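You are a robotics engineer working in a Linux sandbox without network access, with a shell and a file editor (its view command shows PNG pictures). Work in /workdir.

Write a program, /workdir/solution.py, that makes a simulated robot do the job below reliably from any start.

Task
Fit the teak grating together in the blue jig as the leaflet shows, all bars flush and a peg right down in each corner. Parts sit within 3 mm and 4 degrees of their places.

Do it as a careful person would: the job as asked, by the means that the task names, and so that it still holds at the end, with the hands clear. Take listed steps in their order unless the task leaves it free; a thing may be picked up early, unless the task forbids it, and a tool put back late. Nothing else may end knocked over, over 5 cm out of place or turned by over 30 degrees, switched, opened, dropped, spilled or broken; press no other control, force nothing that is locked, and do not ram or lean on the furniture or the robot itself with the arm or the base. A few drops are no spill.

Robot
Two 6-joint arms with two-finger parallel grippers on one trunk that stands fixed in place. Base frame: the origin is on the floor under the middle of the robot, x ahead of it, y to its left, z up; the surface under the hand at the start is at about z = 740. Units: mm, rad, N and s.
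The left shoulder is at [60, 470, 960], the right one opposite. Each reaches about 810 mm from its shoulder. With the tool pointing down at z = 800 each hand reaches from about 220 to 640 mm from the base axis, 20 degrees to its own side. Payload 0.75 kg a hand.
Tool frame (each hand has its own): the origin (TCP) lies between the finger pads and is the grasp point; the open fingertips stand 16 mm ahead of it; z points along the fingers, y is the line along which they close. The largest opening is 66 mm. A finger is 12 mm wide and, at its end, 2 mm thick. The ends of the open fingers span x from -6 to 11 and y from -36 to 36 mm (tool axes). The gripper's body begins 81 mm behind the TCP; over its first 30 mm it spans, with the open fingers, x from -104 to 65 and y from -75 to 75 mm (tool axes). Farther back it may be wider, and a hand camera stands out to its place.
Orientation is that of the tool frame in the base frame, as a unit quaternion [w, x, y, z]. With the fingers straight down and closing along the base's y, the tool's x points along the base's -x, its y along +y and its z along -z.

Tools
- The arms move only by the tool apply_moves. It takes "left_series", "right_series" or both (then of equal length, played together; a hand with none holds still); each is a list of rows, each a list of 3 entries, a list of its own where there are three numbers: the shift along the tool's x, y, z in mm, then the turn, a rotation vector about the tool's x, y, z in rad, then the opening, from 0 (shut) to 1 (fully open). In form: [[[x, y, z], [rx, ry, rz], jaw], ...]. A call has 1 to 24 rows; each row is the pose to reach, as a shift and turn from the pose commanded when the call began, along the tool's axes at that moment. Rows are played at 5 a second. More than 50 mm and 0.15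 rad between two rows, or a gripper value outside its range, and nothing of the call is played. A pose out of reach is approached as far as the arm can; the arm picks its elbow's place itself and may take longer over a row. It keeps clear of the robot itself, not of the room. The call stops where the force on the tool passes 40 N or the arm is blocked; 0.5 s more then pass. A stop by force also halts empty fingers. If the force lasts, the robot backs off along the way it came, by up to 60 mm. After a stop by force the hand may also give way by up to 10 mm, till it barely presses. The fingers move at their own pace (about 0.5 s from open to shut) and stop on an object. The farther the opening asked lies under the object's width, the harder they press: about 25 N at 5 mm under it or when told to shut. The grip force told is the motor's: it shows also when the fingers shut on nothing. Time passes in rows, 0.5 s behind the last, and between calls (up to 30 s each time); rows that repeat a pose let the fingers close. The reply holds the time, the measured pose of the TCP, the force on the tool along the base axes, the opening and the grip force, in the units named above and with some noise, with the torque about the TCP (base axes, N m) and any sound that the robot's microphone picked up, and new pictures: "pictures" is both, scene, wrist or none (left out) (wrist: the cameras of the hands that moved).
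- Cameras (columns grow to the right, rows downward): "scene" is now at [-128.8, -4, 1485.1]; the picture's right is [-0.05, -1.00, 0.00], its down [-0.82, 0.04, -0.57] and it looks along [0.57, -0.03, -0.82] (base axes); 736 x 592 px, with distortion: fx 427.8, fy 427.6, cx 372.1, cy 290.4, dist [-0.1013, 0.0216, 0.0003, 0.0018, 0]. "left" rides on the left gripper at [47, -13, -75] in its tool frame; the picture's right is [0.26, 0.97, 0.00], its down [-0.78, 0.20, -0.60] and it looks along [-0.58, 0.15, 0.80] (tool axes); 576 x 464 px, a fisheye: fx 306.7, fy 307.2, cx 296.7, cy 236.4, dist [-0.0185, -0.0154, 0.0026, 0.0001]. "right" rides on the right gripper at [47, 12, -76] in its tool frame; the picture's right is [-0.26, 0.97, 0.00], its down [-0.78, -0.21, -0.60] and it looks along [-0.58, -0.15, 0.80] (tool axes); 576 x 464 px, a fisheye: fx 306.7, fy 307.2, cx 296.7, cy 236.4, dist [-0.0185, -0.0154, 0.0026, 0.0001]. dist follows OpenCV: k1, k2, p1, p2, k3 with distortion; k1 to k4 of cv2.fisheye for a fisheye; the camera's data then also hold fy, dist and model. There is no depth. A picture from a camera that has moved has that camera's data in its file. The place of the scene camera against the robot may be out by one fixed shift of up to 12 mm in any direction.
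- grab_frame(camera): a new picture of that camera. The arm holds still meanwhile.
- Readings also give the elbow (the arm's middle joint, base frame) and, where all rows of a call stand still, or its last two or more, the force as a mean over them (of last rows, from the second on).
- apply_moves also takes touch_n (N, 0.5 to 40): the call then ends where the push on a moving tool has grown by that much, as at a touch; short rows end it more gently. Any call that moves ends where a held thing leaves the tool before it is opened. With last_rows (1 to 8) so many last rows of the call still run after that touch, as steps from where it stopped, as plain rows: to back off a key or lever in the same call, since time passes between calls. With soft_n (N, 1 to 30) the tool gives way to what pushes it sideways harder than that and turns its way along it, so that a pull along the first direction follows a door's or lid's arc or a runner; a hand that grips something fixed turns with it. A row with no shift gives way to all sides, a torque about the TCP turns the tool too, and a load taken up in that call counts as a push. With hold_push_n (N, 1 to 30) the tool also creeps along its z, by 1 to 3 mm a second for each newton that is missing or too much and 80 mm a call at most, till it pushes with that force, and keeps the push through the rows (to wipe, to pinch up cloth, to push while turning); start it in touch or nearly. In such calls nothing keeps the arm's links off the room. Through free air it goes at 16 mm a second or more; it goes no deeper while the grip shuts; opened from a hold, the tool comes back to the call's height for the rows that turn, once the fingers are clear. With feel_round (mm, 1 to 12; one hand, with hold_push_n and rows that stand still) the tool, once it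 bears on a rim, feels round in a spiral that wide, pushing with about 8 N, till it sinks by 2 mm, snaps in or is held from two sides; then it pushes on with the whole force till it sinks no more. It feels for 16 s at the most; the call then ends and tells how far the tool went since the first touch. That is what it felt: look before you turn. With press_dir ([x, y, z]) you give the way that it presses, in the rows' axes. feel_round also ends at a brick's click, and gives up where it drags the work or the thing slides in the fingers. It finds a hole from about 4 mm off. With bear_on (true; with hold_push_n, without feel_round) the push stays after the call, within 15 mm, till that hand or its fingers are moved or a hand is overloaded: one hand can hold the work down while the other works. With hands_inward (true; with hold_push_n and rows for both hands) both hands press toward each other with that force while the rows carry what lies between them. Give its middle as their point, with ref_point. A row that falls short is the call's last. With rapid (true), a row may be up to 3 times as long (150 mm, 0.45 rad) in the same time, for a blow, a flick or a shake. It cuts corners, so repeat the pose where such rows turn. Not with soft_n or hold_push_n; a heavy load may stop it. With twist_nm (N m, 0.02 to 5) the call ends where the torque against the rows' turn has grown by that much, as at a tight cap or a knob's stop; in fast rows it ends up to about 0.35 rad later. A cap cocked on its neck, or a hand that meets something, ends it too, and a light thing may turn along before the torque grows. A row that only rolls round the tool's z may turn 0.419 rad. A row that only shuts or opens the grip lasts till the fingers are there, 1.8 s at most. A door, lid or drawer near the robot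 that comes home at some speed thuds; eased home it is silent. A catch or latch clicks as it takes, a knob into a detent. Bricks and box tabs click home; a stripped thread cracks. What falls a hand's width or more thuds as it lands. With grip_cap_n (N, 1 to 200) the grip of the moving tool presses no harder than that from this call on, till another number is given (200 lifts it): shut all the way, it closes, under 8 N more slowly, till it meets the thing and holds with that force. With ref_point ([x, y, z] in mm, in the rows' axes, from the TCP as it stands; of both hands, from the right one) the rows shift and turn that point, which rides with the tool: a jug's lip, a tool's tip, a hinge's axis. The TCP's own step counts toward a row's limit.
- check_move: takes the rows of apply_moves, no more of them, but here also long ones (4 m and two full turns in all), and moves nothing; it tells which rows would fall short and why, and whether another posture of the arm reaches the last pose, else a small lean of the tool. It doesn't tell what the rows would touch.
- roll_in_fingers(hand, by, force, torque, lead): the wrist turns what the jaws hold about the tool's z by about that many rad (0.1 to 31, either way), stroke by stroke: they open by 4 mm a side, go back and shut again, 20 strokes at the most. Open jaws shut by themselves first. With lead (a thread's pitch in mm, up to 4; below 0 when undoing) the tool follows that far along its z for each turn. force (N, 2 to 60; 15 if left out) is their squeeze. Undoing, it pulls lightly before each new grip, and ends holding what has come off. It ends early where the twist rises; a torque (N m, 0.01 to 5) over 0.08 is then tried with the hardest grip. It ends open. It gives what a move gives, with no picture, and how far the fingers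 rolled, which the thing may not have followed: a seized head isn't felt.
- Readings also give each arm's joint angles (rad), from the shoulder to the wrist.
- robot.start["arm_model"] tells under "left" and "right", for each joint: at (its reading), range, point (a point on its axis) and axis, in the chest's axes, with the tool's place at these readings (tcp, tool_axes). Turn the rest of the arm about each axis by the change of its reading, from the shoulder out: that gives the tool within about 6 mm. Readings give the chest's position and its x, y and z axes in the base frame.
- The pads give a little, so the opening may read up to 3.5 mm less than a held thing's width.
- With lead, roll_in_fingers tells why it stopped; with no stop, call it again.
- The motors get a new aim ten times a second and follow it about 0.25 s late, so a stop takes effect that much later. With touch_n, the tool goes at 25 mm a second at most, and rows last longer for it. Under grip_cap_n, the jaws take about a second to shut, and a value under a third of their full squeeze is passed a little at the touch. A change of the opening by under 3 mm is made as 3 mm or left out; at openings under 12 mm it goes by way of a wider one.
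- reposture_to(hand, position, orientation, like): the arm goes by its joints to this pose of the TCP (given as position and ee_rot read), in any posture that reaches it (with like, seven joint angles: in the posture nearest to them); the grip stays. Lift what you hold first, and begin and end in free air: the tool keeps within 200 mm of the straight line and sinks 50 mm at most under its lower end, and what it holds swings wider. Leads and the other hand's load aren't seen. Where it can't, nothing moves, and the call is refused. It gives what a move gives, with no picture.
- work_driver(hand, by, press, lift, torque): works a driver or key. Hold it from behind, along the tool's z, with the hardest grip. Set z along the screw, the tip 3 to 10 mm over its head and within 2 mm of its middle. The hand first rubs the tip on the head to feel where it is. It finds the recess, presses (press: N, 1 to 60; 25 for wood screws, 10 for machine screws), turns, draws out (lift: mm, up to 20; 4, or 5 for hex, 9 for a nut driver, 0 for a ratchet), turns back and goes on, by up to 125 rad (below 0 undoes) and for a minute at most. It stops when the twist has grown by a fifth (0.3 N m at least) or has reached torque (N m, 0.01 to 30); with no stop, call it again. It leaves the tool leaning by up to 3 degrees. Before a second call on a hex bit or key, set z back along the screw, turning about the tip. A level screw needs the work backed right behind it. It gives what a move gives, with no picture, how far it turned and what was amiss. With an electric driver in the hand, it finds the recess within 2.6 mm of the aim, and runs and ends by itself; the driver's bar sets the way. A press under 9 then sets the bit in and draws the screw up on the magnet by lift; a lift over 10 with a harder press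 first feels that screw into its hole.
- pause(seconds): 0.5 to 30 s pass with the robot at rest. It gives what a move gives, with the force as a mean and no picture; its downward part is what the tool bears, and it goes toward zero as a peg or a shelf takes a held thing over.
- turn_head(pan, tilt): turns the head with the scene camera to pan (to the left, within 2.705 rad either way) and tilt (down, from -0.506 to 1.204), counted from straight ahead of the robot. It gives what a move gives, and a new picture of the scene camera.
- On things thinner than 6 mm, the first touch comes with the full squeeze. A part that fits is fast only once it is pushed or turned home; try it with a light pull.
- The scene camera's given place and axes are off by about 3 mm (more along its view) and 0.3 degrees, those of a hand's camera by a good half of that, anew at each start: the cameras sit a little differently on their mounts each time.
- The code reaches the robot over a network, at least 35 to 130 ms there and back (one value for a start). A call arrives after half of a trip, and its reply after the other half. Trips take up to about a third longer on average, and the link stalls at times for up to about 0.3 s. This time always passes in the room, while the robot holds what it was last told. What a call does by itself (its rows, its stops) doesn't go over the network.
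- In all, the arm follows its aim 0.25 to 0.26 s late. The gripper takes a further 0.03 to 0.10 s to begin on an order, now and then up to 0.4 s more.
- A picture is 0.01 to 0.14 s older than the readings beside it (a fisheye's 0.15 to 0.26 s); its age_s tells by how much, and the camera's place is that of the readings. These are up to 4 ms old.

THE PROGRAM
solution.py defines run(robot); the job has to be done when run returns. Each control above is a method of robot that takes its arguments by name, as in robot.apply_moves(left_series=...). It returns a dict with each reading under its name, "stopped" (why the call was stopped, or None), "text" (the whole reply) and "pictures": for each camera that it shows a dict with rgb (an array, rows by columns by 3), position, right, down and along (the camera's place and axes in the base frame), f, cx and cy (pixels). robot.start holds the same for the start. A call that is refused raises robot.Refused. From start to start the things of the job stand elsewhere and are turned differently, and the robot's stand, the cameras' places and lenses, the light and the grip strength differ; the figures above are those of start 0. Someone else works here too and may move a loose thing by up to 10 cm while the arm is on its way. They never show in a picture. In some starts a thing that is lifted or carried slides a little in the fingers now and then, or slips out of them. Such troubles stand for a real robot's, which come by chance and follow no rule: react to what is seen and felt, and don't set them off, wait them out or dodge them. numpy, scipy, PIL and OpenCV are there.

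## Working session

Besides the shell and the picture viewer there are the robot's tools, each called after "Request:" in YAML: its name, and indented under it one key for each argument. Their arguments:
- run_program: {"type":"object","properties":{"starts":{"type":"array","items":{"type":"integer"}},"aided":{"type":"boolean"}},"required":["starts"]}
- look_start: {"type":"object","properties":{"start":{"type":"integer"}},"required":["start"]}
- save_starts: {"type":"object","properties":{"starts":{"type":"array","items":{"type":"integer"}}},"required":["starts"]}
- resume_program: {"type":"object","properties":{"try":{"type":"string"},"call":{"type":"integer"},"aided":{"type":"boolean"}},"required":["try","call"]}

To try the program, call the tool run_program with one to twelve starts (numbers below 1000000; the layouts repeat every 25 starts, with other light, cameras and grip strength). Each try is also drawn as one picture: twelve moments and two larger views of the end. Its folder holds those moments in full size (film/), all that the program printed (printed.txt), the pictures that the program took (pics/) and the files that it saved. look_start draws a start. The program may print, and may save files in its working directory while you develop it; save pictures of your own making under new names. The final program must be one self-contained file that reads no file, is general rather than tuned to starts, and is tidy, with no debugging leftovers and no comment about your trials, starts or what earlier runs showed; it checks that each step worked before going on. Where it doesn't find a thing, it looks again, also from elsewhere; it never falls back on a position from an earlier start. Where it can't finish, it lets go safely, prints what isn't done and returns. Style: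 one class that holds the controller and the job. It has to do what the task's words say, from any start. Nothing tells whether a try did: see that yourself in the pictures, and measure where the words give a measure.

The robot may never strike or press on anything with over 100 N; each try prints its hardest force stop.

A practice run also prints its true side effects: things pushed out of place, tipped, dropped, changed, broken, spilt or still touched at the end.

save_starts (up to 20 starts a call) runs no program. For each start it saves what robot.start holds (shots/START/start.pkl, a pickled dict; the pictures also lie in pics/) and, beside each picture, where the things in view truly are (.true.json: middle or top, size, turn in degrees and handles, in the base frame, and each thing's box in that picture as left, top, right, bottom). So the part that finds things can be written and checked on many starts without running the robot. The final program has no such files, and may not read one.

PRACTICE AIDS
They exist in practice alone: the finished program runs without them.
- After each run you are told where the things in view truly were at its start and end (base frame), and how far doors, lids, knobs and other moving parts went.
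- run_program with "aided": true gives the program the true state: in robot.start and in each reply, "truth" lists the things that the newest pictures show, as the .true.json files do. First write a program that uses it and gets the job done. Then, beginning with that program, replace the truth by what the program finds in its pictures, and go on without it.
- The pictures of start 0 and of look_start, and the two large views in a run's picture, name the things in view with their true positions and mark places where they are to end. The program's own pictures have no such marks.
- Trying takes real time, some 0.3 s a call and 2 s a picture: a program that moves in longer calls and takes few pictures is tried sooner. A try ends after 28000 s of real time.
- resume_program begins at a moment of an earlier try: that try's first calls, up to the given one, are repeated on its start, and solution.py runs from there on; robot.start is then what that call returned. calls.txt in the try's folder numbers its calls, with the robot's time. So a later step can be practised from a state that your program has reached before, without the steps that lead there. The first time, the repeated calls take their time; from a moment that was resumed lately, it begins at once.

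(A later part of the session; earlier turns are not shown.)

```bash
cd /workdir; cat src/d_search.py src/d_zgrips.py
```

```text
# ---------------------------------------------------------------------------- searching the table

CELL = 2.0
GRID_START = np.array([150.0, -760.0])
GRID = np.stack(np.meshgrid(np.arange(400), np.arange(760), indexing="ij"), -1) * CELL + GRID_START


def from_above(view, image, z):
    """The image laid onto the table's grid at height z; rows run along x, columns along y."""
    return sample(image, project(view, np.dstack([GRID, np.broadcast_to(z, GRID.shape[:2])])))


def likeness(view, material):
    """Per pixel 0 for the pale table and 1 for the material, whatever the colour cast."""
    colours = chroma(cv2.GaussianBlur(view.rgb, (0, 0), 0.6))
    bright = view.rgb[..., 1] > np.percentile(view.rgb[..., 1], 75)
    contrast = CHROMA[material] - CHROMA[PALE]
    share = (colours - np.median(colours[bright], axis=0)) @ contrast / (contrast @ contrast)
    return np.where(view.clear > 1, share, 0).astype(np.float32)


def find_jig(view):
    blue = (from_above(view, likeness(view, BLUE), TABLE + PLATE) > 0.55).astype(np.uint8)
    blue = cv2.morphologyEx(blue, cv2.MORPH_OPEN, np.ones((3, 3), np.uint8))
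    _, labels, stats, _ = cv2.connectedComponentsWithStats(blue)
    for label in 1 + np.argsort(-stats[1:, cv2.CC_STAT_AREA])[:3]:
        centre, size, angle = cv2.minAreaRect(GRID[labels == label].astype(np.float32))
        yaw = np.radians(angle + 90 * (size[0] < size[1])) % np.pi
        jig = thing("jig", shift(*centre, TABLE) @ turn(2, yaw))
        fit([view], [jig], [jig], [resting(jig, 20, 0.1)], (8, 5, 3, 3))
        if jig.met > 30 and agreement(jig) > 0.5:
            return jig
    return None


def find_leaflet(view, jig):
    """A box that fills the room of the white leaflet, which leans back behind the jig."""
    offset = GRID - jig.pose[:2, 3]
    white = from_above(view, likeness(view, BLUE), TABLE) > 0.2
    white &= (offset[..., 0] > 135) & (abs(offset[..., 1]) < 450)
    white = cv2.morphologyEx(white.astype(np.uint8), cv2.MORPH_OPEN, np.ones((5, 5), np.uint8))
    count, labels, stats, _ = cv2.connectedComponentsWithStats(white)
    if count < 2 or stats[1:, cv2.CC_STAT_AREA].max() < 3000:
        return shift(*jig.pose[:3, 3] + [140, 0, 0]) @ turn(1, 0.5) @ shift(100, 0, 120), np.array([100, 260, 220])
    white = labels == 1 + stats[1:, cv2.CC_STAT_AREA].argmax()
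    columns = np.flatnonzero(white.any(0))
    front = GRID[white.argmax(0)[columns], columns]
    slope = np.median(front[20:, 0] - front[:-20, 0]) / (20 * CELL)
    depth = front[:, 0] - slope * front[:, 1]
    ends = front[abs(depth - np.median(depth)) < 12][[0, -1]]
    face = shift(*ends.mean(0), TABLE) @ turn(2, -np.arctan(slope)) @ turn(1, 0.5)
    return face @ shift(100, 0, 120), np.array([100, np.linalg.norm(ends[1] - ends[0]) / 2 + 15, 220])


def oblongs(evidence, sizes, turns, least):
    """Places where an oblong of one of the sizes stands out: score, size and pose, best first."""
    side, found = int(np.hypot(*evidence.shape)), []
    for yaw in np.arange(turns) * np.pi / turns:
        # The map is turned so that an oblong of this heading runs along its columns.
        axes = turn(2, yaw)[:2, :2]
        origin = np.array(evidence.shape) / 2 - axes @ [side / 2, side / 2]
        turned = cv2.warpAffine(evidence, np.c_[axes[::-1, ::-1], origin[::-1]], (side, side),
                                flags=cv2.INTER_LINEAR | cv2.WARP_INVERSE_MAP)
        for size in sizes:
            length, width = (int(extent / CELL) | 1 for extent in size)
            strip, cap = (cv2.blur(np.maximum(turned, 0), shape) for shape in ((3, length), (width, 3)))
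            rim = sum(np.roll(strip, s * (width // 2 + 4), 1) + np.roll(cap, s * (length // 2 + 4), 0)
                      for s in (-1, 1))
            score = cv2.blur(turned, (width, length)) - 0.35 * rim
            peaks = (score > least) & (score == cv2.dilate(score, np.ones((11, 7), np.uint8)))
            found += [(score[tuple(cell)], size,
                       shift(*GRID_START + CELL * (origin + axes @ cell)) @ turn(2, yaw))
                      for cell in np.argwhere(peaks)]
    return sorted(found, key=lambda match: -match[0])


def surface(known, points):
    """Height of the table, or of the known things on it, at the points (x, y)."""
    eye, flat = np.array([500, 0, 1e6]), points.reshape(-1, 2)
    directions = unit(np.c_[flat, np.full(len(flat), TABLE)] - eye)
    heights = eye[2] + cast(known, eye, directions)[0] * directions[:, 2]
    return np.maximum(heights, TABLE).reshape(points.shape[:-1])


def settled(kind, place, known):
    """The plane on which a bar would come to rest if let down at that place."""
    reach, slopes = MODELS[kind].half[0] - 3, np.linspace(-0.4, 0.4, 81)
    along = np.linspace(-reach, reach, 61)
    heights = surface(known, place[:2, 3] + along[:, None] * place[:2, 0])
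    middles = (heights - slopes[:, None] * along).max(1)
    return shift(z=middles.min()) @ place @ turn(1, -np.arctan(slopes[middles.argmin()]))


def overlaps(item, others):
    """Whether much of the item's long axis runs through the others."""
    axis = np.eye(3)[item.model.half.argmax()] * (item.model.half - 4)
    spine = carry(item.pose, np.linspace(-1, 1, 31)[:, None] * axis)
    return np.mean(gaps(spine, boxes_of(others), -np.inf) < 1) > 0.3


def teak_marks(view, known):
    """Per pixel: how surely it shows no teak, and how surely teak of no known thing."""
    teak = np.clip(2.5 * (likeness(view, TEAK) - 0.15), 0, 1)
    pixels = np.indices(teak.shape)[::-1].reshape(2, -1).T.astype(float)
    expected = (cast(known, view.pose[:3, 3], rays(view, pixels))[1] == TEAK).reshape(teak.shape)
    expected = cv2.dilate(expected.astype(np.uint8), np.ones((7, 7) if view.fisheye else (3, 3)))
    return np.dstack([(1 - teak) * (view.clear > 2), teak * (1 - expected)]).astype(np.float32)


def fit_bar(views, kinds, place, known):
    """The bar, of whichever kind and on whichever face, that best fits at about that place."""
    guesses, several = [], len(views) > 1
    level, tilting = [6, 6, 0, 0, 0, 0.04], [6, 6, 5, 0.25, 0.05, 0.04]
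    for spread, slide in [(level, 0)] + [(tilting, slide) for slide in (0, -14, 14, -28, 28)] * several:
        plane = settled(kinds[0], place @ shift(slide), known)
        for kind, roll in product(kinds, range(4 if several else 1)):
            bar = thing(kind, lying(kind, plane, roll))
            free = freedom(bar, spread, bar.pose @ turn(0, -roll * np.pi / 2))
            guesses.append(refine(views, known, free, COARSE[1:] if several else (4, 3, 3)))
        if max(map(agreement, guesses)) > 0.8 or max(bar.met for bar in guesses) < 30:
            break
    return max(guesses, key=agreement)


def find_bars(views, kinds, known):
    """Finds bars of these kinds, best match first.

    One view serves for bars upright on the table; several also tell how they lie, and on what.
    """
    marks, layers, floor = [teak_marks(view, known) for view in views], [], surface(known, GRID)
    several = len(views) > 1
    for z in TABLE + np.arange(7, 57 if several else 15, 7):
        none, new = np.max([from_above(view, mark, z) for view, mark in zip(views, marks)], 0).transpose(2, 0, 1)
        none = np.maximum(none, z < floor)
        layers.append((1 - none) * new - 0.3 * several * none)
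    teak = np.minimum(layers[1:], layers[:-1]).max(0)
    if several:
        teak *= np.min([np.linalg.norm(GRID - view.pose[:2, 3], axis=2) for view in views], axis=0) < 340
    bars, left, failures = [], list(kinds), []
    for _, (length, _), place in oblongs(teak, {(2 * MODELS[kind].half[0], 22) for kind in kinds}, 60,
                                         0.12 if several else 0.25):
        wanted = [kind for kind in sorted(set(left)) if 2 * MODELS[kind].half[0] == length]
        middle = place[:2, 3] + np.linspace(-80, 80, 9)[:, None] * place[:2, 0]
        fresh = len(failures) < 8 and all(abs(middle - other).max() > 9 for other in failures)
        if wanted and fresh and np.mean(surface(bars, middle) > TABLE + 1) < 0.3:
            bar = fit_bar(views, wanted, place, known + bars)
            if bar.met > 20 * len(views) and agreement(bar) > 0.55 and not overlaps(bar, known + bars):
                bars.append(bar)
                left.remove(bar.kind)
            else:
                failures.append(middle)
    return bars


def oak_marks(view):
    """Per pixel up to 1 where a small thing is yellower than its surroundings, but not teak."""
    oak, teak = likeness(view, OAK), likeness(view, TEAK)
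    reddish = cv2.dilate((teak > 0.15 + 0.42 * np.maximum(oak, 0)).astype(np.uint8), np.ones((3, 3)))
    ground = cv2.medianBlur((np.clip(oak + 1, 0.9, 2) * 120).astype(np.uint8), 61) / 120 - 1
    return (np.clip(2.5 * (oak - np.minimum(ground, 0.4)), 0, 1) * (1 - reddish)).astype(np.float32)


def peg_guesses(views, floor):
    """Poses of pegs that might stand or lie on the floor, from where the views agree on oak."""
    levels = []
    for z in (floor + height for height in (PEG_RADIUS, PEG_LENGTH / 2, PEG_LENGTH - 4)):
        total, weights = 0, 0.02
        for view in views:
            seen = from_above(view, np.dstack([oak_marks(view), (view.clear > 2).astype(np.float32)]), z)
            offset = np.linalg.norm(GRID - view.pose[:2, 3], axis=2)
            weight = seen[..., 1] * (150 / np.hypot(offset, view.pose[2, 3] - z)) ** 2
            total, weights = total + weight * np.sqrt(seen[..., 0]), weights + weight
        levels.append(((total / weights) ** 2).astype(np.float32))
    return ([place @ shift(z=PEG_LENGTH / 2) for _, _, place
             in oblongs(np.minimum(levels[1], levels[2]), [(6, 6)], 1, 0.3)[:8]]
            + [place @ shift(z=PEG_RADIUS) @ turn(1, np.pi / 2) for _, _, place
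               in oblongs(levels[0], [(26, 6)], 18, 0.3)[:12]])


def find_pegs(views, known):
    """Finds pegs on the table, in the rack or on the known things, best match first."""
    poses = [shift(z=TABLE) @ pose for pose in peg_guesses(views, TABLE)]
    poses += [shift(z=floor) @ pose for pose in peg_guesses(views, surface(known, GRID))
              for floor in surface(known, pose[None, :2, 3]) if floor > TABLE + 1]
    guesses, pegs = [thing("peg", pose) for pose in poses], []
    for peg in guesses:
        nearest = sorted(views, key=lambda view: np.linalg.norm(view.pose[:3, 3] - peg.pose[:3, 3]))
        refine(nearest[:4], known, resting(peg, 2.5, 0.1), (5, 3, 3))
    for peg in sorted(guesses, key=agreement, reverse=True):
        if agreement(peg) > 0.4 and not overlaps(peg, [k for k in known if k.kind != "jig"] + pegs):
            pegs.append(peg)
    return pegs


# ---------------------------------------------------------------------------- keeping clear


def boxes_of(items):
    """Pose and half size of a box round each solid of the items."""
    boxes = []
    for item in items:
        if item.kind == "peg":
            boxes.append((item.pose, item.model.half))
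        else:
            boxes += [(item.pose @ shift(*(low + high) / 2), (high - low) / 2)
                      for low, high in item.model.slabs]
    return boxes


def gaps(points, boxes, floor=TABLE):
    """Distance of each point from the nearest box or the floor; negative inside."""
    nearest = points[:, 2] - floor
    middle = points.mean(0)
    extent = np.linalg.norm(points - middle, axis=1).max() + 40
    for pose, half in boxes:
        if (abs((middle - pose[:3, 3]) @ pose[:3, :3]) - half).max() < extent:
            nearest = np.minimum(nearest, (abs((points - pose[:3, 3]) @ pose[:3, :3]) - half).max(1))
    return nearest


def cage(low, high, spacing):
    """Points on the surface of a box."""
    ticks = [np.linspace(a, b, int(np.ceil((b - a) / spacing)) + 1) for a, b in zip(low, high)]
    points = np.array(list(product(*ticks)))
    return points[((points == low) | (points == high)).any(1)]


HAND_BODY = np.concatenate([cage((-30, -75, -105), (30, 75, -80), 15),
                            cage((30, -25, -98), (66, 25, -70), 12),
                            cage((-105, -22, -140), (-50, 22, -103), 20),
                            cage((-40, -40, -230), (40, 40, -105), 40)])


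def finger_points(opening):
    """Points on both fingers, in the tool frame."""
    return np.array([[x, s * (opening / 2 + y), FINGER_TIP - t]
                     for t in (0, 4, 8, 13, 19, 26, 34, 43, 52, 62, 72, 85) for s in (-1, 1)
                     for x in np.linspace(-1.5 - 0.4 * t, 8.5 + 0.25 * t, 2 + t // 14)
                     for y in (0, min(2.1 + 0.43 * t, 28))])


def stance(side, pose):
    """A pose as the wrist's bearing, range and height, and the hand's yaw, pitch and lean."""
    wrist = pose[:3, 3] - HAND * pose[:3, 2] - shoulder(side)
    yaw, lean, pitch = Rotation.from_matrix((pose @ hand_down(0))[:3, :3]).as_euler("ZXY")
    yaw = (yaw - heading(wrist) + np.pi) % (2 * np.pi) - np.pi
    return np.array([heading(wrist), np.hypot(*wrist[:2]), wrist[2], yaw, -pitch, lean])


def from_stance(side, bearing, distance, height, yaw, pitch, lean):
    wrist = shoulder(side) + [distance * np.cos(bearing), distance * np.sin(bearing), height]
    return shift(*wrist) @ hand_down(bearing + yaw, pitch, lean) @ shift(z=HAND)


def route(side, start, goal, rise, retreat):
    """Poses from start to goal that keep a load level, arched up and toward the shoulder."""
    first, last = stance(side, start), stance(side, goal)
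    change = last - first
    length = np.linalg.norm(goal[:3, 3] - start[:3, 3]) + 2 * max(rise, retreat)
    turning = abs(change[0] + change[3]) + np.hypot(change[4], change[5])
    poses = []
    for t in np.linspace(0, 1, int(max(length / 28, turning / 0.085, abs(change[3]) / 0.12)) + 2)[1:]:
        arch = min(1, 3 * t, 3 - 3 * t) * np.array([0, -retreat, rise, 0, 0, 0])
        poses.append(from_stance(side, *(first + t * change + arch)))
    return poses


# ---------------------------------------------------------------------------- grips

TIP = shift(3.5, 0, FINGER_TIP)
TIP_CORNER = shift(8.4, 0, FINGER_TIP)  # the lowest point of a hand that is pitched forward
LEANS = [0.0] + [s * lean for lean in (0.18, 0.34, 0.45) for s in (1, -1)]


def grip(hand, width, play, cost, face=np.eye(4), leans=(0.0,)):
    """face: the level frame, in the part, of the side it is taken from. hand: the fingertips' pose
    in that frame. play: the open fingers' room on either side."""
    return Record(pose=face @ hand @ inverse(TIP), face=face, width=width, cost=cost, leans=leans,
                  openings=(width + 2 * play, width + 5), leeway=0)


def grips_for(kind, rolls):
    """The ways to hold a part, for a bar while it lies in these rolls; pitching the hand gains reach."""
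    half = MODELS[kind].half
    if kind == "peg":
        grips = [grip(shift(z=half[2] - 9) @ hand_down(0, pitch), 2 * PEG_RADIUS, 7, 3 * abs(pitch - 0.2))
                 for pitch in (0.2, 0.35, 0.5, 0.65, 0.78, -0.78)]
        return grips + [grip(shift(x=2.5) @ hand_down(0, np.pi / 2), 2 * PEG_RADIUS, 7, 2)]
    offsets = [(100, 0.3), (50, 0), (0, 0.5)] if half[0] > 100 else [(50, 0), (0, 1.5)]
    grips = [grip(shift(10 * pitch - offset, 0, 0.5 + 1.5 * pitch) @ hand_down(0, pitch),
                  2 * half[1 + roll % 2], 6, cost + 2 * pitch,
                  turn(0, -roll * np.pi / 2) @ turn(2, yaw) @ shift(z=half[2 - roll % 2] - 10), LEANS)
             for roll in rolls for yaw in (0, np.pi)[:1 + roll % 2]
             for offset, cost in offsets for pitch in (0.05, 0.25, 0.45, 0.62, 0.75)]
    if half[0] > 100:
        grips += [grip(shift(offset, 3 * np.sin(pitch), 2 + 5 * np.sin(pitch)) @ hand_down(np.pi / 2, pitch),
                       31.2, 4.5, 4 + abs(offset) / 100 + 2 * pitch)
                  for offset in (-100, -50, 0, 50, 100) for pitch in (0.2, 0.45, 0.65, 0.8, 0.9)]
    return grips


def leaning(hold, lean):
    """The tool's pose in a bar that it takes with the hand leant over sideways.

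    The lower finger reaches well down the bar's side; the jaws then roll the bar into line.
    """
    pivot = hold.face @ shift(y=-np.sign(lean) * hold.width / 2)
    return pivot @ shift(z=-min(12 * abs(lean), 4.5)) @ turn(0, lean) @ inverse(pivot) @ hold.pose


def roll_of(part):
    """By how many quarter turns a bar lies rolled over, either way."""
    return 0 if part.kind == "peg" else round(abs(heading(part.pose[2, [2, 1]])) / (np.pi / 2))


def tipping(kind, plane, roll):
    """A bar on its edge, halfway to lying on the plane in that roll; the hand holds it from +y."""
    edge = plane @ shift(y=-MODELS[kind].half[1 + roll % 2])
    return edge @ turn(0, np.pi / 4) @ inverse(edge) @ lying(kind, plane, roll)


def likenesses(kind):
    """The turns that leave a part looking the same."""
    if kind != "peg":
        return [np.eye(4), turn(2, np.pi)]
    return [turn(0, flip) @ turn(2, spin) for flip in (0, np.pi) for spin in np.arange(24) * np.pi / 12]


def distance_from(part, place):
    """How far the worst corner of the part lies from where it would in its place."""
    half = part.model.half * ([0, 0, 1] if part.kind == "peg" else 1)
    corners = np.array(list(product((-1, 1), repeat=3))) * half
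    return min(np.linalg.norm(carry(part.pose @ like, corners) - carry(place, corners), axis=1).max()
               for like in likenesses(part.kind))


def ends(kind):
    """The points of a part that decide whether it goes into its place."""
    length, _, height = MODELS[kind].half
    if kind == "peg":
        return np.array([[0, 0, -height]])
    return np.array([[15 - length, 0, 0], [length - 15, 0, 0]])
```

```bash
cd /workdir; cat src/e_arm.py
```

```text
# ---------------------------------------------------------------------------- the job

# How far above its place a part first meets what guides it.
ENGAGEMENT = {"long frame rail": 8, "long bearer": 8, "short frame rail": 10, "cross slat": 10, "peg": 20}
TOLERANCE = 2.5  # a part counts as fitted if no corner of it is seen farther from its place
MOST_TRIES = 14  # legs and fresh starts for one part
DRAG_PRESS = 10.0  # the soft arm is sent this far into a part to press on it with a few newtons
FREE_FALL = 5.0  # a peg is let go this far above its seat
# Offsets, away from the shoulder and across that, for attempts to seat a part. Between two
# series the part is measured anew over the bare table.
SEAT_OFFSETS = (((0, 0), (-0.7, 0)), ((0, 0), (1.2, 0), (-1.8, 0)), ((0, 1.8), (0, -1.8), (2.5, 0), (-3, 0)))
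# How far a held part can lie from its intended grip: shift and turn in the tool frame.
GRIP_SPREAD = np.array([3, 0.4, 3, 0.008, 0.05, 0.008])
JAW_PLAY = np.array([40, 0.6, 25, 0.02, 0.8, 0.02])
# Views of the jig and the pegs: aim ahead of and aside from the jig, yaw, pitch, height.
SURVEY = ((-40, 0, 0, 0.05, 150), (-110, 150, 0.8, -0.25, 150), (0, 60, 0.7, 0.3, 85),
          (-40, 0, -0.8, 0.3, 85), (-160, 50, -0.7, -0.3, 140))
CLOSE_VIEWS = ((0.9, 0, 90), (-0.9, 0, 90), (0, 0.25, 150), (0, -0.25, 150))  # yaw, pitch, height
HEAD_POSES = (None, (0, 0.9), (0.4, 0.9), (-0.4, 0.9))


class GratingJob:
    """The arms' controller and the job."""

    def __init__(self, robot):
        self.robot = robot
        self.arms = [Record(name=name, side=side, jaw=FULL_OPENING, command=None, held=None,
                            lag=np.zeros((2, 6)), mount=from_twist(CAMERA_MOUNT[name]),
                            errors=np.zeros(len(CALIBRATION_SPREAD)), sightings=[],
                            covariance=np.diag(CALIBRATION_SPREAD ** 2), correction=np.eye(4))
                     for name, side in (("left", 1), ("right", -1))]
        self.jig = self.area = self.last_seen = None
        self.loose, self.fitted, self.vacated, self.fixtures = [], [], [], []
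        self.read(robot.start)

    # ------------------------------------------------------------------------ moving

    def read(self, reply):
        self.reply = reply
        for arm in self.arms:
            w, x, y, z = reply[arm.name + "_ee_rot"]
            pose = shift(*reply[arm.name + "_position"])
            pose[:3, :3] = Rotation.from_quat([x, y, z, w]).as_matrix()
            arm.q, arm.opening = backward(arm.side, pose), reply[arm.name + "_width"]

    @staticmethod
    def tool(arm, q=None):
        """Where the tool truly is, or would be at the readings q."""
        return arm.correction @ true_forward(arm.side, arm.q if q is None else q, arm.errors)

    @staticmethod
    def joints_for(arm, pose):
        return true_backward(arm.side, inverse(arm.correction) @ pose, arm.errors)

    def other(self, arm):
        return self.arms[arm is self.arms[0]]

    def reset_command(self, arm):
        """Makes the commanded pose known again, just where the arm stands."""
        arm.command = np.clip(arm.q + resting_lag(arm.q), JOINT_LOW, JOINT_HIGH)
        pose = forward(arm.side, arm.command)
        x, y, z, w = Rotation.from_matrix(pose[:3, :3]).as_quat().tolist()
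        self.read(self.robot.reposture_to(hand=arm.name, position=pose[:3, 3].tolist(),
                                          orientation=[w, x, y, z],
                                          like=self.reply[arm.name + "_joint angles"]))

    def play(self, arm, commands, picture=False):
        """Commands the joints through these angles; False if the robot stopped the move."""
        rows, last = [], arm.command
        for command in (np.clip(q, JOINT_LOW, JOINT_HIGH) for q in commands):
            probe = difference(forward(arm.side, last + (command - last) / 10), forward(arm.side, last))
            count = int(max(np.linalg.norm(probe[:3]) / 4.0, np.linalg.norm(probe[3:]) / 0.012,
                            abs(command - last).max() / 0.16)) + 1
            rows += list(np.linspace(last, command, count + 1)[1:])
            last = command
        rows += [last] * (3 if picture else 1)
        while rows:
            batch, rows = rows[:24], rows[24:]
            origin = inverse(forward(arm.side, arm.command))
            twists = [to_twist(origin @ forward(arm.side, q)).tolist() for q in batch]
            series = [[twist[:3], twist[3:], arm.jaw / FULL_OPENING] for twist in twists]
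            self.read(self.robot.apply_moves(**{arm.name + "_series": series},
                                             pictures="wrist" if picture and not rows else "none"))
            arm.command = batch[-1]
            if self.reply["stopped"]:
                self.reset_command(arm)
            if arm.held:
                arm.held.pose = self.tool(arm) @ arm.grip
                if arm.opening < arm.hold.width - 5:
                    arm.held = None
                    raise RuntimeError("it slipped out of the fingers")
            if self.reply["stopped"]:
                return False
        return True

    def follow(self, arm, path, learn=True, **how):
        """Takes the joints' readings along the path, leading each joint by its friction."""
        commands, here = [], arm.q
        for q in path:
            moving, rising = abs(q - here) > 0.001, (q > here).astype(int)
            lag = np.where(moving, (friction_lag(q) + arm.lag)[rising, range(6)], resting_lag(q))
            if not commands and abs(here + lag - arm.command).max() > 0.015:
                commands.append(here + lag)
            commands.append(np.where(moving, q, here) + lag)
            here = np.where(moving, q, here)
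        done = self.play(arm, commands, **how)
        short = np.clip(here - arm.q, -0.008, 0.008)
        arm.lag[rising[moving], moving] += 0.4 * learn * short[moving]
        return done

    def move(self, arm, *poses, **how):
        arm.lag[:] = 0
        return self.follow(arm, [self.joints_for(arm, pose) for pose in poses], **how)

    def obstacles(self, without=None):
        return self.fixtures + boxes_of(self.scene(without))

    def travel(self, arm, goal, **how):
        """Moves through free air, by the flattest route that keeps hand and load clear."""
        arm.correction = np.eye(4)
        start, boxes = self.tool(arm), self.obstacles(arm.held)
        points = np.r_[finger_points(arm.opening), HAND_BODY]
        if arm.held:
            points = np.r_[points, carry(arm.grip, cage(-arm.held.model.half, arm.held.model.half, 15))]
        wanted = min(18, *(gaps(carry(pose, points), boxes).min() - 4 for pose in (start, goal)))
        best, most = None, -np.inf
        for rise, retreat in ((0, 0), (25, 0), (25, 50), (60, 30), (25, 110), (70, 110), (40, 180),
                              (120, 60), (120, 180)):
            poses = route(arm.side, start, goal, rise, retreat)
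            room = min(gaps(carry(pose, points), boxes).min() for pose in poses)
            room += 1000 * min(0, *(slack(self.joints_for(arm, pose)) + 0.02 for pose in poses))
            if room > most:
                best, most = poses, room
            if room >= wanted:
                break
        if most < min(0, wanted):
            raise RuntimeError("there is no free way for the arm")
        if not self.move(arm, *best, **how):
            raise RuntimeError("the arm was stopped on its way")

    def park(self, arm):
        pose = shift(300, 480 * arm.side, 1020) @ hand_down(0)
        if np.linalg.norm(self.tool(arm)[:3, 3] - pose[:3, 3]) > 50:
            self.travel(arm, pose)

    # ------------------------------------------------------------------------ seeing

    def scene(self, without=None):
        return [item for item in [self.jig] + self.fitted + self.loose if item and item is not without]

    def hand_view(self, arm):
        """A picture from the arm at rest, posed by the arm's readings."""
        if arm.name not in self.reply.get("pictures", {}):
            self.play(arm, [], picture=True)
        view = make_view(self.reply["pictures"][arm.name])
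        view.pose = self.tool(arm) @ arm.mount
        return view

    @staticmethod
    def camera_model(arm, q):
        return lambda errors: true_forward(arm.side, q, errors) @ arm.mount

    def camera_freedom(self, arm, view):
        """How far the camera may lie from where the calibration has it."""
        slope = jacobian(self.camera_model(arm, arm.q), arm.errors)
        return freedom(view, slope @ arm.covariance @ slope.T + np.diag(POSE_SPREAD ** 2),
                       shift(*view.pose[:3, 3]))

    def calibrate(self, arm):
        """Fits the arm's errors to all its sightings of the jig."""
        for _ in range(3):
            normal = np.diag(CALIBRATION_SPREAD ** -2)
            pull = -normal @ arm.errors
            for q, pose, weight in arm.sightings:
                camera = self.camera_model(arm, q)
                slope = jacobian(camera, arm.errors)
                normal = normal + slope.T @ weight @ slope
                pull = pull + slope.T @ weight @ difference(pose, camera(arm.errors))
            arm.covariance = np.linalg.inv(normal)
            arm.errors = arm.errors + arm.covariance @ pull

    def sight_jig(self, arm):
        """Finds the camera's pose from the jig and adds that to the calibration."""
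        view = self.hand_view(arm)
        guess = view.pose
        for tilt in ((0, 0), (0.08, 0), (-0.08, 0), (0, 0.08), (0, -0.08)):
            view.pose = guess @ from_twist([0, 0, 0, *tilt, 0])
            reaches = (10, 6, 4, 3) if len(arm.sightings) > 2 else (30, 24, 16, 12, 8, 5, 3, 3)
            information = fit([view], self.scene(), [self.jig], [self.camera_freedom(arm, view)], reaches)
            if self.jig.met > 80 and agreement(self.jig) > 0.6:
                spread = np.linalg.inv(information + 1e-6 * np.eye(6)) + np.diag(POSE_SPREAD ** 2)
                arm.sightings.append((arm.q, view.pose, np.linalg.inv(spread)))
                self.calibrate(arm)
                return view
        return None

    def viewpoint(self, arm, target, yaw, pitch, height):
        """A tool pose in reach whose camera looks at the target; yaw counts from the arm's line."""
        outward = unit((target - shoulder(arm.side)) * [1, 1, 0])
        pose = hand_down(heading(outward) + yaw, pitch)
        camera = pose @ arm.mount
        pose[:3, 3] = target - camera[:3, 3] + (height + camera[2, 3]) * camera[:3, 2] / camera[2, 2]
        points, boxes = np.r_[finger_points(FULL_OPENING), HAND_BODY], self.obstacles()
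        for back in sorted(range(-200, 400, 10), key=abs):
            option = shift(*-back * outward) @ pose
            if slack(self.joints_for(arm, option)) > 0.1 and gaps(carry(option, points), boxes).min() > 15:
                return option
        return None
```

```bash
cd /workdir; cat src/f_job.py
```

```text
    def overview(self):
        """The scene camera's picture with both arms out of the way."""
        for arm in self.arms:
            self.park(arm)
        return make_view(self.robot.grab_frame(camera="scene")["pictures"]["scene"])

    def survey(self):
        """Finds the jig and the bars from above, calibrates both arms and finds the pegs."""
        for arm in self.arms:
            arm.mount, _ = fit_mount(self.robot.start["pictures"][arm.name], arm.mount, arm.opening)
            self.reset_command(arm)
        for head in HEAD_POSES:
            if head:
                self.robot.turn_head(pan=head[0], tilt=head[1])
            view = self.overview()
            self.jig = find_jig(view)
            if self.jig:
                break
        else:
            raise RuntimeError("the jig is nowhere to be seen")
        self.fixtures = [find_leaflet(view, self.jig)]
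        self.loose = find_bars([view], [kind for kind, _ in leaflet_steps() if kind != "peg"], [self.jig])
        views = []
        for arm in self.arms:
            for ahead, aside, yaw, pitch, height in SURVEY:
                target = self.jig.pose[:3, 3] + [ahead, aside * arm.side, 0]
                pose = self.viewpoint(arm, target, yaw * arm.side, pitch, height)
                if pose is not None:
                    self.travel(arm, pose, picture=True)
                    views.append(self.sight_jig(arm))
            self.park(arm)
            if len(arm.sightings) < 3:
                raise RuntimeError(f"the {arm.name} hand's camera does not make out the jig")
        self.loose += find_pegs([view for view in views if view], self.scene())[:4]
        corners = np.concatenate([carry(item.pose, item.model.edges[:, 0]) for item in self.scene()])
        self.area = corners[:, :2].min(0), corners[:, :2].max(0)

    def measure_load(self, arm, view, reaches):
        """Finds how the part lies between the jaws, whose faces it must be flat against."""
        part, tool, results = arm.held, self.tool(arm), []
        for slide, pivot in [(0, 0)] + list(product((0, -9, 9), (0, -0.07, 0.07, -0.15, 0.15, -0.3, 0.3))):
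            part.pose = tool @ TIP @ shift(x=slide) @ turn(1, pivot) @ inverse(TIP) @ arm.grip
            free = freedom(part, GRIP_SPREAD * (0.25 if arm.measured and not results else 1), tool @ TIP)
            fit([view], self.scene(), [part], [free], COARSE if results else reaches)
            results.append((agreement(part) - 0.1 * bool(results), part.pose, part.met, part.in_sight))
            if results[-1][0] > 0.7 or part.in_sight < 12 and len(results) == 1:
                break
        _, part.pose, part.met, part.in_sight = max(results, key=lambda result: result[0])
        moved = to_twist(inverse(TIP) @ inverse(tool) @ part.pose @ inverse(arm.nominal) @ TIP)
        arm.grip = TIP @ from_twist(np.clip(moved, -JAW_PLAY, JAW_PLAY)) @ inverse(TIP) @ arm.nominal
        arm.measured = agreement(part) > 0.7

    def look(self, arm, reaches=COARSE):
        """Updates the hand's pose, its load and the loose parts near it from one picture."""
        view = self.hand_view(arm)
        if arm.held:
            self.measure_load(arm, view, reaches)
        near = [item for item in self.scene() if item is not arm.held and
                np.linalg.norm(item.pose[:3, 3] - view.pose[:3, 3])
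                < 200 + np.linalg.norm(item.model.slabs[0, 0])]
        loose = [item for item in near if any(item is part for part in self.loose)]
        calibrated, best = self.camera_model(arm, arm.q)(arm.errors), None
        poses = [item.pose for item in loose]
        for start, steps in ((view.pose, reaches), (calibrated, COARSE), (calibrated, MEDIUM), (view.pose, FINE)):
            view.pose = start
            for item, pose in zip(loose, poses):
                item.pose = pose
            if arm.held:
                arm.held.pose = start @ inverse(arm.mount) @ arm.grip
            fit([view], self.scene(), near, [self.camera_freedom(arm, view)]
                + [resting(item, 6, 0.05) for item in loose], steps)
            share = sum(item.met for item in near) / (1 + sum(item.in_sight for item in near))
            if not best or share > best[0]:
                best = share, view.pose, [dict(vars(item)) for item in near]
            if share > 0.7:
                break
        share, view.pose, states = best
        for item, state in zip(near, states):
            vars(item).update(state)
        for item, pose in zip(loose, poses):
            if agreement(item) < 0.45:
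                item.pose = pose
        if share > 0.4:
            arm.correction = view.pose @ inverse(calibrated)
        view.pose = self.tool(arm) @ arm.mount
        if arm.held:
            arm.held.pose = self.tool(arm) @ arm.grip
        return view

    def look_round(self, arm, point, angles):
        """Pictures of a spot from several sides."""
        self.park(self.other(arm))
        arm.jaw, views = FULL_OPENING, []
        for angle in angles:
            pose = self.viewpoint(arm, np.r_[point[:2], TABLE], *angle)
            if pose is not None:
                self.travel(arm, pose, picture=True)
                views.append(self.look(arm))
        return views

    def search(self, kind, place):
        """Looks for missing parts of a kind: from above, then closely, ever farther from the last seen."""
        above, spots = self.overview(), [self.last_seen]
        for part in [part for part in self.loose if part.kind != "peg" and part.pose[2, 3] < TABLE + 16]:
            if agreement(refine([above], self.scene(part), resting(thing(part.kind, part.pose), 6, 0.04),
                                (4, 3, 3))) < 0.3:
                self.forget(part)
        if kind != "peg":
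            bars = find_bars([above], [kind] * self.missing(kind), self.scene())
            spots = [bar.pose[:2, 3] for bar in bars] + spots
        raster = product(*(np.linspace(low, high, int((high - low) / 170) + 2) for low, high in zip(*self.area)))
        for spot in spots + sorted(raster, key=lambda point: np.linalg.norm(point - self.last_seen)):
            views = self.look_round(self.arms[int(spot[1] < 0)], spot, CLOSE_VIEWS)
            guesses = [self.measure(thing(kind, shift(z=z) @ place), views) for z in (0, 6, 12)]
            found = [max(guesses, key=agreement)]
            if agreement(found[0]) < 0.75:
                found = (find_pegs(views, self.scene())[:self.missing(kind)] if kind == "peg" else
                         find_bars(views, [kind] * self.missing(kind), self.scene()))
            self.loose += found
            if found:
                return found
        return []

    def measure(self, part, views):
        """Fits a part that rests about where it is thought to."""
        free = freedom(part, [2, 2, 4, 0.03, 0.03, 0.02], shift(*part.pose[:3, 3]))
        return refine(views, self.scene(part), free, MEDIUM)

    def forget(self, part):
        self.loose = [other for other in self.loose if other is not part]

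    def lose(self, part):
        """Marks the part as one that has to be looked for."""
        self.last_seen = part.pose[:2, 3]
        self.forget(part)

    def to_do(self, kind):
        return [step for step, _ in leaflet_steps()[len(self.fitted):]].count(kind)

    def missing(self, kind):
        """How many parts of the kind are neither fitted nor known to lie somewhere."""
        return self.to_do(kind) - [part.kind for part in self.loose].count(kind)

    # ------------------------------------------------------------------------ planning

    def strain(self, arm, pose, boxes, openings, leeway=0):
        """A cost for putting the tool there, and the opening that leaves the fingers most room.

        The cost is infinite if the pose is out of reach or the hand would collide.
        """
        q = true_backward(arm.side, pose, arm.errors)
        if pose[2, 2] > -0.5 or slack(q) < 0:
            return np.inf, None
        reach = min(slack(q), slack(true_backward(arm.side, shift(z=40) @ pose, arm.errors)))
        fingers, opening = max((gaps(carry(pose, finger_points(opening)), boxes).min() + leeway, opening)
                               for opening in openings)
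        if reach < 0 or fingers < 0.6 or (body := gaps(carry(pose, HAND_BODY), boxes).min() + leeway) < 6:
            return np.inf, None
        shortfalls = 1 - np.array([reach / 0.12, reach / 0.03, q[4] / 0.55, fingers / 4, body / 15])
        return np.maximum(shortfalls, 0) @ [4, 0 if leeway else 8, 10, 2.5, 3] + 0.3 * abs(q[5]), opening

    def approach(self, arm, hold, part, pose, leans=(0.0,), slant=0.5):
        """The easiest use of a grip on the part if it lay at that pose, or at one like it.

        slant is the steepest that the line between the jaws may be, before any lean is added.
        """
        likes = [like for like in likenesses(part.kind)
                 if abs((pose @ like @ hold.pose)[2, 1]) < (0.2 if part.kind == "peg" else slant)
                 and (pose @ like @ hold.pose)[2, 2] < -0.5]
        boxes = likes and self.obstacles(part) + boxes_of([thing(part.kind, pose)])
        best = Record(cost=np.inf)
        for lean, like in product(leans, likes):
            if 16 * abs(lean) >= best.cost or abs(lean) * hold.width > 10.5:
                break
            tool = like @ leaning(hold, lean)
            cost, opening = self.strain(arm, pose @ tool, boxes, hold.openings, hold.leeway)
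            if cost + 16 * abs(lean) < best.cost:
                best = Record(cost=cost + 16 * abs(lean), like=like, tool=tool, opening=opening)
        return best

    def clearings(self, part):
        """Level frames on the bare table: the roomiest for each arm, range and heading."""
        boxes, (low, high), planes = self.obstacles(part), self.area, []
        spine = np.linspace(-1, 1, 15)[:, None] * [part.model.half.max(), 0, 0]
        for arm, distance, yaw in product(self.arms, (370, 470, 570), np.arange(4) * np.pi / 4):
            options = [shift(*shoulder(arm.side)[:2], TABLE) @ turn(2, -arm.side * bearing) @ shift(distance)
                       @ turn(2, yaw) for bearing in np.arange(-0.2, 1.3, 0.03)]
            points = np.array([carry(option, spine) for option in options])
            room = gaps(points.reshape(-1, 3) + [0, 0, 5], boxes, TABLE - 70).reshape(len(options), -1).min(1)
            room *= ((points[..., :2] > low) & (points[..., :2] < high)).all((1, 2))
            if room.max() > 30:
                planes.append(options[room.argmax()])
        return planes

    def resting_places(self, part):
        """Free places to set the part down for another grip or the other hand.

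        Each is the pose in which it is let go and the pose in which it then lies.
        """
        kind, planes, rolled = part.kind, self.clearings(part), roll_of(part)
        if kind == "peg":
            spots = [self.jig.pose @ shift(x, 168, PLATE + PEG_LENGTH / 2) for x in (0, 50, -50)]
            spots += [plane @ shift(z=PEG_RADIUS) @ turn(1, np.pi / 2) for plane in planes]
            spots += [plane @ shift(z=PEG_LENGTH / 2) for plane in planes[::4]]
        else:
            planes += [plane for length, plane in self.vacated if length == part.model.half[0]]
            tops = ([shift(0, y, PLATE + 8) for y in (50, 0)] if kind.startswith("long") else
                    [shift(x, 81, PLATE + BAR_HEIGHT) for x in (0, 40, -40)])
            spots = [lying(kind, plane, roll) for roll in {0, rolled}
                     for plane in [self.jig.pose @ top for top in tops] + planes]
        places = [(spot, spot) for spot in spots]
        for roll, plane, yaw in product(range(rolled), planes, (0, np.pi)):
            plane = plane @ turn(2, yaw)
            places.append((tipping(kind, plane, roll), lying(kind, plane, roll)))
        others = boxes_of(item for item in self.loose if item is not part)
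        skin = cage(-part.model.half, part.model.half, 10)
        return [place for place in places if gaps(carry(place[1], skin), others, -np.inf).min() > 8]

    @staticmethod
    def present_hold(arm):
        """The grip as it has turned out; the part may be let go a little above where it is to rest."""
        return Record(**{**vars(arm.hold), "pose": inverse(arm.grip), "leeway": 3})

    def plan(self, part, place, arm=None):
        """The first leg of the cheapest way to the part's place, maybe by resting places.

        With an arm given, that leg uses the grip in which this arm now holds the part.
        """
        holds = list(product(self.arms, grips_for(part.kind, range(roll_of(part) + 1))))
        if arm:
            holds.append((arm, self.present_hold(arm)))
        effort = np.array([hold.cost for _, hold in holds])

        def costs(pose, slant=0.5):
            return np.array([self.approach(*option, part, pose, slant=slant).cost for option in holds])
        if arm:
            taking = np.r_[np.full(len(holds) - 1, np.inf), 0]
        else:
            taking = effort + [self.approach(*option, part, part.pose, option[1].leans).cost for option in holds]
        places = [(shift(z=FREE_FALL * (part.kind == "peg")) @ place, place)]
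        giving, onward = [costs(places[0][0])], [0.0]
        if 8 < (taking + giving[0]).min() and np.isfinite(taking.min()):
            places += self.resting_places(part)
            retaking = [costs(rest) for _, rest in places]
            sideways = np.array([abs(hold.pose[0, 1]) < 0.5 for _, hold in holds])
            giving += [again if release is rest else np.where(sideways, costs(release, 0.85), np.inf)
                       for (release, rest), again in zip(places[1:], retaking[1:])]
            legs = np.array([(effort + again + giving).min(1) + 4 for again in retaking])
            onward = np.r_[0, legs[1:, 0]]
            for _ in range(2):
                onward = np.minimum(onward, (legs + onward).min(1))
        total = taking + np.array(giving) + np.array(onward)[:, None]
        goal, option = np.unravel_index(total.argmin(), total.shape)
        return Record(cost=total.min(), part=part, arm=holds[option][0], hold=holds[option][1],
                      release=places[goal][0], rest=places[goal][1], final=goal == 0)

    def plan_drag(self, part):
        """Arm, tool pose and step that best slide the part to a nearer and roomier spot.

        The pads are pressed on it; a hand pitched too far for that hooks over its far edge.
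        """
        boxes, half, options = self.obstacles(part), part.model.half, []
        skin = carry(part.pose, cage(-half, half, 10))
        skin[:, 2] = np.maximum(skin[:, 2], skin[:, 2].min() + 4)
        top = part.pose[:3, 3] + [0, 0, abs(part.pose[2, :3]) @ np.where(half < 20, half, 0)]
        for bearing, length in product(np.arange(12) * np.pi / 6, (30, 60)):
            way = turn(2, heading(part.pose[:, half.argmax()]) + bearing)[:3, 0]
            rooms = [gaps(skin + way * distance, boxes, -np.inf) for distance in np.linspace(0, length, 9)]
            squeeze = min(rooms[0].min(), 2) - min(np.min(rooms), 2)
            for arm, pitch in product(self.arms, (0.2, 0.6, 0.8, 0.95)):
                outward, hook = (top - shoulder(arm.side))[:2], pitch > 0.7
                if hook and (abs(np.sin(bearing)) < 0.9 or way[:2] @ unit(outward) > -0.8):
                    continue
                point = top - way * (half[1] + 7 if hook else half[1] / 2)
                pose = shift(*point) @ hand_down(heading(outward), pitch) @ inverse(TIP_CORNER)
                cost = sum(self.strain(arm, shift(*way * distance) @ pose, boxes, [0])[0] for distance in (0, length))
                cost += max(np.linalg.norm(outward + way[:2] * length) - 560, 0) / 4
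                cost += 2 * pitch + squeeze - np.minimum(rooms[-1], 25).mean()
                options.append(Record(cost=cost, arm=arm, pose=pose, step=way * length))
        return min(options, key=lambda option: option.cost, default=Record(cost=np.inf))

    # ------------------------------------------------------------------------ handling

    def set_jaw(self, arm, opening, **how):
        arm.jaw = opening
        self.play(arm, [arm.command], **how)

    def glide(self, arm, goal, **how):
        """Moves along a straight line."""
        start = self.tool(arm)
        twist = to_twist(inverse(start) @ goal)
        steps = int(np.linalg.norm(twist[:3]) / 14) + 1
        return self.follow(arm, [self.joints_for(arm, start @ from_twist(twist * (k + 1) / steps))
                                 for k in range(steps)], **how)

    def miss(self, arm, goal, points):
        """How far the points (tool frame) would miss sideways if the shoulder now lowered them."""
        wanted, q = carry(goal, points), arm.q.copy()
        lever = np.linalg.norm((wanted.mean(0) - shoulder(arm.side))[:2])
        for _ in range(3):
            error = carry(self.tool(arm, q), points) - wanted
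            q[1] += error[:, 2].mean() / lever
        return np.linalg.norm(error * [1, 1, 0.3], axis=1).max()

    def aim(self, arm, goal, points, height, tolerance, tries):
        """Sets the arm so that the shoulder alone will lower the tool by height to the goal."""
        target = self.joints_for(arm, goal)
        lever = np.linalg.norm((goal[:3, 3] - shoulder(arm.side))[:2])
        target[1] -= height / lever
        for _ in range(tries):
            above = (carry(self.tool(arm), points) - carry(goal, points))[:, 2].mean()
            if 1 < above < height + 4 and self.miss(arm, goal, points) < tolerance:
                return
            level = abs(arm.q[1] - target[1]) * lever < 0.55 * height
            self.follow(arm, [np.where([0, level, 0, 0, 0, 0], arm.q, target)], picture=True)

    def lower(self, arm, depth):
        """Lowers the tool by the shoulder alone."""
        lever = np.linalg.norm((self.tool(arm)[:3, 3] - shoulder(arm.side))[:2])
        command = arm.q + resting_lag(arm.q)
        command[1] = arm.q[1] + friction_lag(arm.q)[1, 1] + arm.lag[1, 1] + depth / lever
        self.play(arm, np.linspace(arm.command, command, 3)[1:])

    def push(self, arm, depth, **how):
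        """Presses down; the soft arm turns a command slanted toward its shoulder into an upright force."""
        tool = self.tool(arm)
        inward = unit((shoulder(arm.side) - tool[:3, 3]) * [1, 1, 0])
        self.glide(arm, shift(*depth * (0.4 * inward - [0, 0, 1])) @ tool, learn=False, **how)

    def take(self, plan):
        """Picks the part up and measures how it sits in the hand."""
        arm, part, hold = plan.arm, plan.part, plan.hold
        way, tips = self.approach(arm, hold, part, part.pose, hold.leans), TIP[None, :3, 3]
        arm.jaw = FULL_OPENING
        self.travel(arm, shift(z=50) @ part.pose @ way.tool, picture=True)
        self.look(arm)
        self.check_seen(part)
        arm.jaw = way.opening
        self.glide(arm, shift(z=20) @ part.pose @ way.tool, picture=True)
        self.look(arm, FINE)
        self.check_seen(part)
        goal = part.pose @ way.tool
        self.aim(arm, shift(z=9) @ goal, tips, 7, 1.5, 4)
        self.glide(arm, shift(z=1) @ goal)
        for _ in range(3):
            error = difference(self.tool(arm) @ TIP, goal @ TIP)
            if np.linalg.norm(error[:2]) < 2 and error[2] < 1.2:
                break
            self.follow(arm, [np.where([0, error[2] < 1.2, 0, 0, 0, 0], arm.q, self.joints_for(arm, goal))])
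        self.set_jaw(arm, 0)
        if abs(arm.opening - hold.width) > 3.5:
            raise RuntimeError("the fingers did not shut on it")
        part.pose = part.pose @ way.like
        found = to_twist(inverse(TIP) @ inverse(self.tool(arm)) @ part.pose @ hold.pose @ TIP)
        arm.held, arm.hold, arm.origin, arm.nominal = part, hold, part.pose, inverse(hold.pose)
        arm.measured = False
        arm.grip = TIP @ from_twist(found * [1, 0, 1, 0, 1, 0]) @ inverse(TIP) @ arm.nominal
        self.glide(arm, shift(z=40) @ self.tool(arm), picture=True)
        self.look(arm)

    def drag(self, plan, part):
        """Slides a part along under the shut fingers."""
        arm, tips = plan.arm, TIP_CORNER[None, :3, 3]
        self.park(self.other(arm))
        arm.jaw, start = FULL_OPENING, part.pose[:3, 3]
        self.travel(arm, shift(z=35) @ plan.pose, picture=True)
        self.look(arm)
        self.check_seen(part)
        arm.jaw, pose = 0, shift(*part.pose[:3, 3] - start) @ plan.pose
        self.glide(arm, shift(z=12) @ pose)
        self.aim(arm, pose, tips, 7, 1.5, 4)
        self.lower(arm, (self.tool(arm) - pose)[2, 3] + DRAG_PRESS)
        self.follow(arm, [self.joints_for(arm, shift(*share * plan.step - [0, 0, DRAG_PRESS]) @ pose)
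                          for share in np.linspace(0, 1, 13)[1:]], learn=False)
        part.pose = shift(*plan.step) @ part.pose
        self.withdraw(arm)
        self.reset_command(arm)

    def check_seen(self, part):
        if agreement(part) < 0.45:
            raise RuntimeError("it is not where it was")

    def seat(self, arm, place, depth, offset):
        """One attempt to lower the held part by depth into its place; how high it then stands."""
        part = arm.held

        def goal():
            return shift(*offset, depth) @ place @ inverse(arm.grip)

        def points():
            return carry(arm.grip, ends(part.kind))

        def heights():
            return (carry(self.tool(arm), points()) - carry(place, ends(part.kind)))[:, 2]
        self.aim(arm, shift(z=7) @ goal(), points(), 5, 2.0, 2)
        for _ in range(3):
            self.look(arm, MEDIUM)
            self.aim(arm, goal(), points(), 4.5, 1.0, 4)
            if self.miss(arm, goal(), points()) < 1.2:
                break
        self.note("aimed", arm, place)
        self.lower(arm, heights().mean() - depth + 3)
        self.note("lower", arm, place)
        if depth and heights().max() > depth - 3:
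            self.push(arm, 5 if part.kind == "peg" else 8, picture=True)
            self.note("push ", arm, place)
        if depth and heights().mean() < depth - 2:
            sideways = (self.tool(arm) @ arm.grip - place)[:2, 3] / 2
            self.glide(arm, shift(*sideways, 0 if part.kind == "peg" else -5) @ place @ inverse(arm.grip),
                       learn=False, picture=True)
            self.note("glide", arm, place)
        arm.measured = False
        self.look(arm, MEDIUM)
        self.note("down ", arm, place)
        self.reset_command(arm)
        return heights().max()

    def put(self, arm, release, rest, depth=0):
        """Steers the held part to where it is let go; its place guides it for the last depth."""
        part = arm.held
        for series in SEAT_OFFSETS if depth else SEAT_OFFSETS[:1]:
            if series is not SEAT_OFFSETS[0]:
                self.show_load(arm)
            way = self.approach(arm, self.present_hold(arm), part, release, slant=0.85)
            if not np.isfinite(way.cost):
                raise RuntimeError("it sits badly in the hand")
            if self.land(arm, release @ way.like, depth, series):
                break
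        else:
            raise RuntimeError("it would not go down")
        arm.held, part.pose, tool = None, rest, self.tool(arm)
        on_edge = abs(tool[2, 1]) > 0.5
        self.set_jaw(arm, min(arm.hold.openings) if on_edge else way.opening)
        if on_edge:  # the upper finger draws it over
            self.glide(arm, shift(*30 * unit(tool[:2, 1]) * -np.sign(tool[2, 1])) @ tool)
        self.withdraw(arm)

    def land(self, arm, place, depth, offsets):
        """Carries the held part to its place and tries to seat it with one offset after another."""
        outward = unit((place[:3, 3] - shoulder(arm.side))[:2])
        self.travel(arm, shift(z=depth + 25) @ place @ inverse(arm.grip), picture=True)
        arm.measured = False
        self.look(arm)
        for out, aside in offsets:
            if self.seat(arm, place, depth, out * outward + aside * outward[::-1] * [-1, 1]) < max(depth - 4, 4):
                return True
            self.glide(arm, shift(z=depth + 14) @ place @ inverse(arm.grip), picture=True)
        return False

    def show_load(self, arm):
        """Measures the held part over the bare table, against which its whole outline shows."""
        _, _, height, *hand = stance(arm.side, self.tool(arm))
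        self.travel(arm, from_stance(arm.side, 0, 330, height + 30, *hand), picture=True)
        arm.measured = False
        self.look(arm)

    def withdraw(self, arm):
        self.glide(arm, shift(z=20) @ self.tool(arm))
        arm.jaw = FULL_OPENING
        self.glide(arm, shift(z=25) @ self.tool(arm), picture=True)

    def let_go(self, arm):
        """Sets down what the hand still holds, if need be on whatever is below, and lifts the hand clear."""
        part = arm.held
        if part:
            try:
                spot = min([arm.origin] + [rest for release, rest in self.resting_places(part) if release is rest],
                           key=lambda rest: self.approach(arm, self.present_hold(arm), part, rest).cost)
                self.put(arm, spot, spot)
            except RuntimeError:
                if arm.held:
                    skin = carry(part.pose, cage(-part.model.half, part.model.half, 5))
                    room = (skin[:, 2] - surface(self.scene(part), skin[:, :2])).min()
                    arm.held = None
                    self.glide(arm, shift(z=-room) @ self.tool(arm))
            self.lose(part)
        if arm.jaw < FULL_OPENING:
            self.set_jaw(arm, min(max(arm.opening + 8, arm.jaw), FULL_OPENING))
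            self.withdraw(arm)

    def note(self, *args):
        pass

    # ------------------------------------------------------------------------ the steps

    def bring(self, plan, place):
        """Carries out one leg of a plan."""
        arm, part = plan.arm, plan.part
        self.park(self.other(arm))
        self.take(plan)
        if part.kind != "peg" and arm.origin[2, 3] < TABLE + 16:
            plane = shift(*arm.origin[:2, 3], TABLE) @ turn(2, heading(arm.origin[:2, 0]))
            self.vacated.append((part.model.half[0], plane))
        plan = self.plan(part, place, arm)
        if not np.isfinite(plan.cost):
            raise RuntimeError("it sits badly in the hand")
        guided = ENGAGEMENT[part.kind] - FREE_FALL * (part.kind == "peg")
        self.put(arm, plan.release, plan.rest, guided * plan.final)
        views = self.look_round(arm, plan.rest[:3, 3], CLOSE_VIEWS[:2])
        part.pose = plan.rest
        self.measure(part, views)
        self.note("left ", arm, plan.rest, part)
        if agreement(part) < 0.7:
            raise RuntimeError("it does not lie as it was put")

    def install(self, kind, place):
        """Fits a part of the kind into that place; False if that could not be done."""
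        parts, lost = [], False
        for _ in range(MOST_TRIES):
            part = None
            try:
                for arm in self.arms:
                    self.let_go(arm)
                if self.missing(kind) and (lost or self.missing(kind) == self.to_do(kind)):
                    parts, lost = self.search(kind, place), False
                parts = ([part for part in parts if any(part is other for other in self.loose)]
                         or [part for part in self.loose if part.kind == kind])
                if not parts:
                    return False
                part = min(parts, key=lambda option: distance_from(option, place))
                if distance_from(part, place) > TOLERANCE:
                    plan = min((self.plan(part, place) for part in parts), key=lambda option: option.cost)
                    parts = [part := plan.part]
                    if np.isfinite(plan.cost):
                        self.bring(plan, place)
                    elif np.isfinite((plan := self.plan_drag(part)).cost):
                        self.drag(plan, part)
                        raise RuntimeError("no grip could take it, so it was slid aside")
                    else:
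                        print(f"{kind}: out of reach")
                        return False
                if distance_from(part, place) <= TOLERANCE:
                    part.pose = place
                    self.forget(part)
                    self.fitted.append(part)
                    return True
            except (RuntimeError, self.robot.Refused) as trouble:
                print(f"{kind}: {trouble}")
                lost = True
                if part and not any(arm.held for arm in self.arms):
                    self.lose(part)
        return False

    def run(self):
        steps = leaflet_steps()
        try:
            self.survey()
            self.last_seen = self.jig.pose[:2, 3] - [170, 0]
            for kind, place in steps:
                if not self.install(kind, self.jig.pose @ place):
                    break
            for arm in self.arms:
                self.let_go(arm)
            for arm in self.arms:
                self.park(arm)
        except (RuntimeError, self.robot.Refused) as trouble:
            print(f"Stopped: {trouble}")
        undone = [kind for kind, _ in steps[len(self.fitted):]]
        print("Not fitted: " + ", ".join(undone) if undone else "The grating is together.")


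def run(robot):
    GratingJob(robot).run()
```

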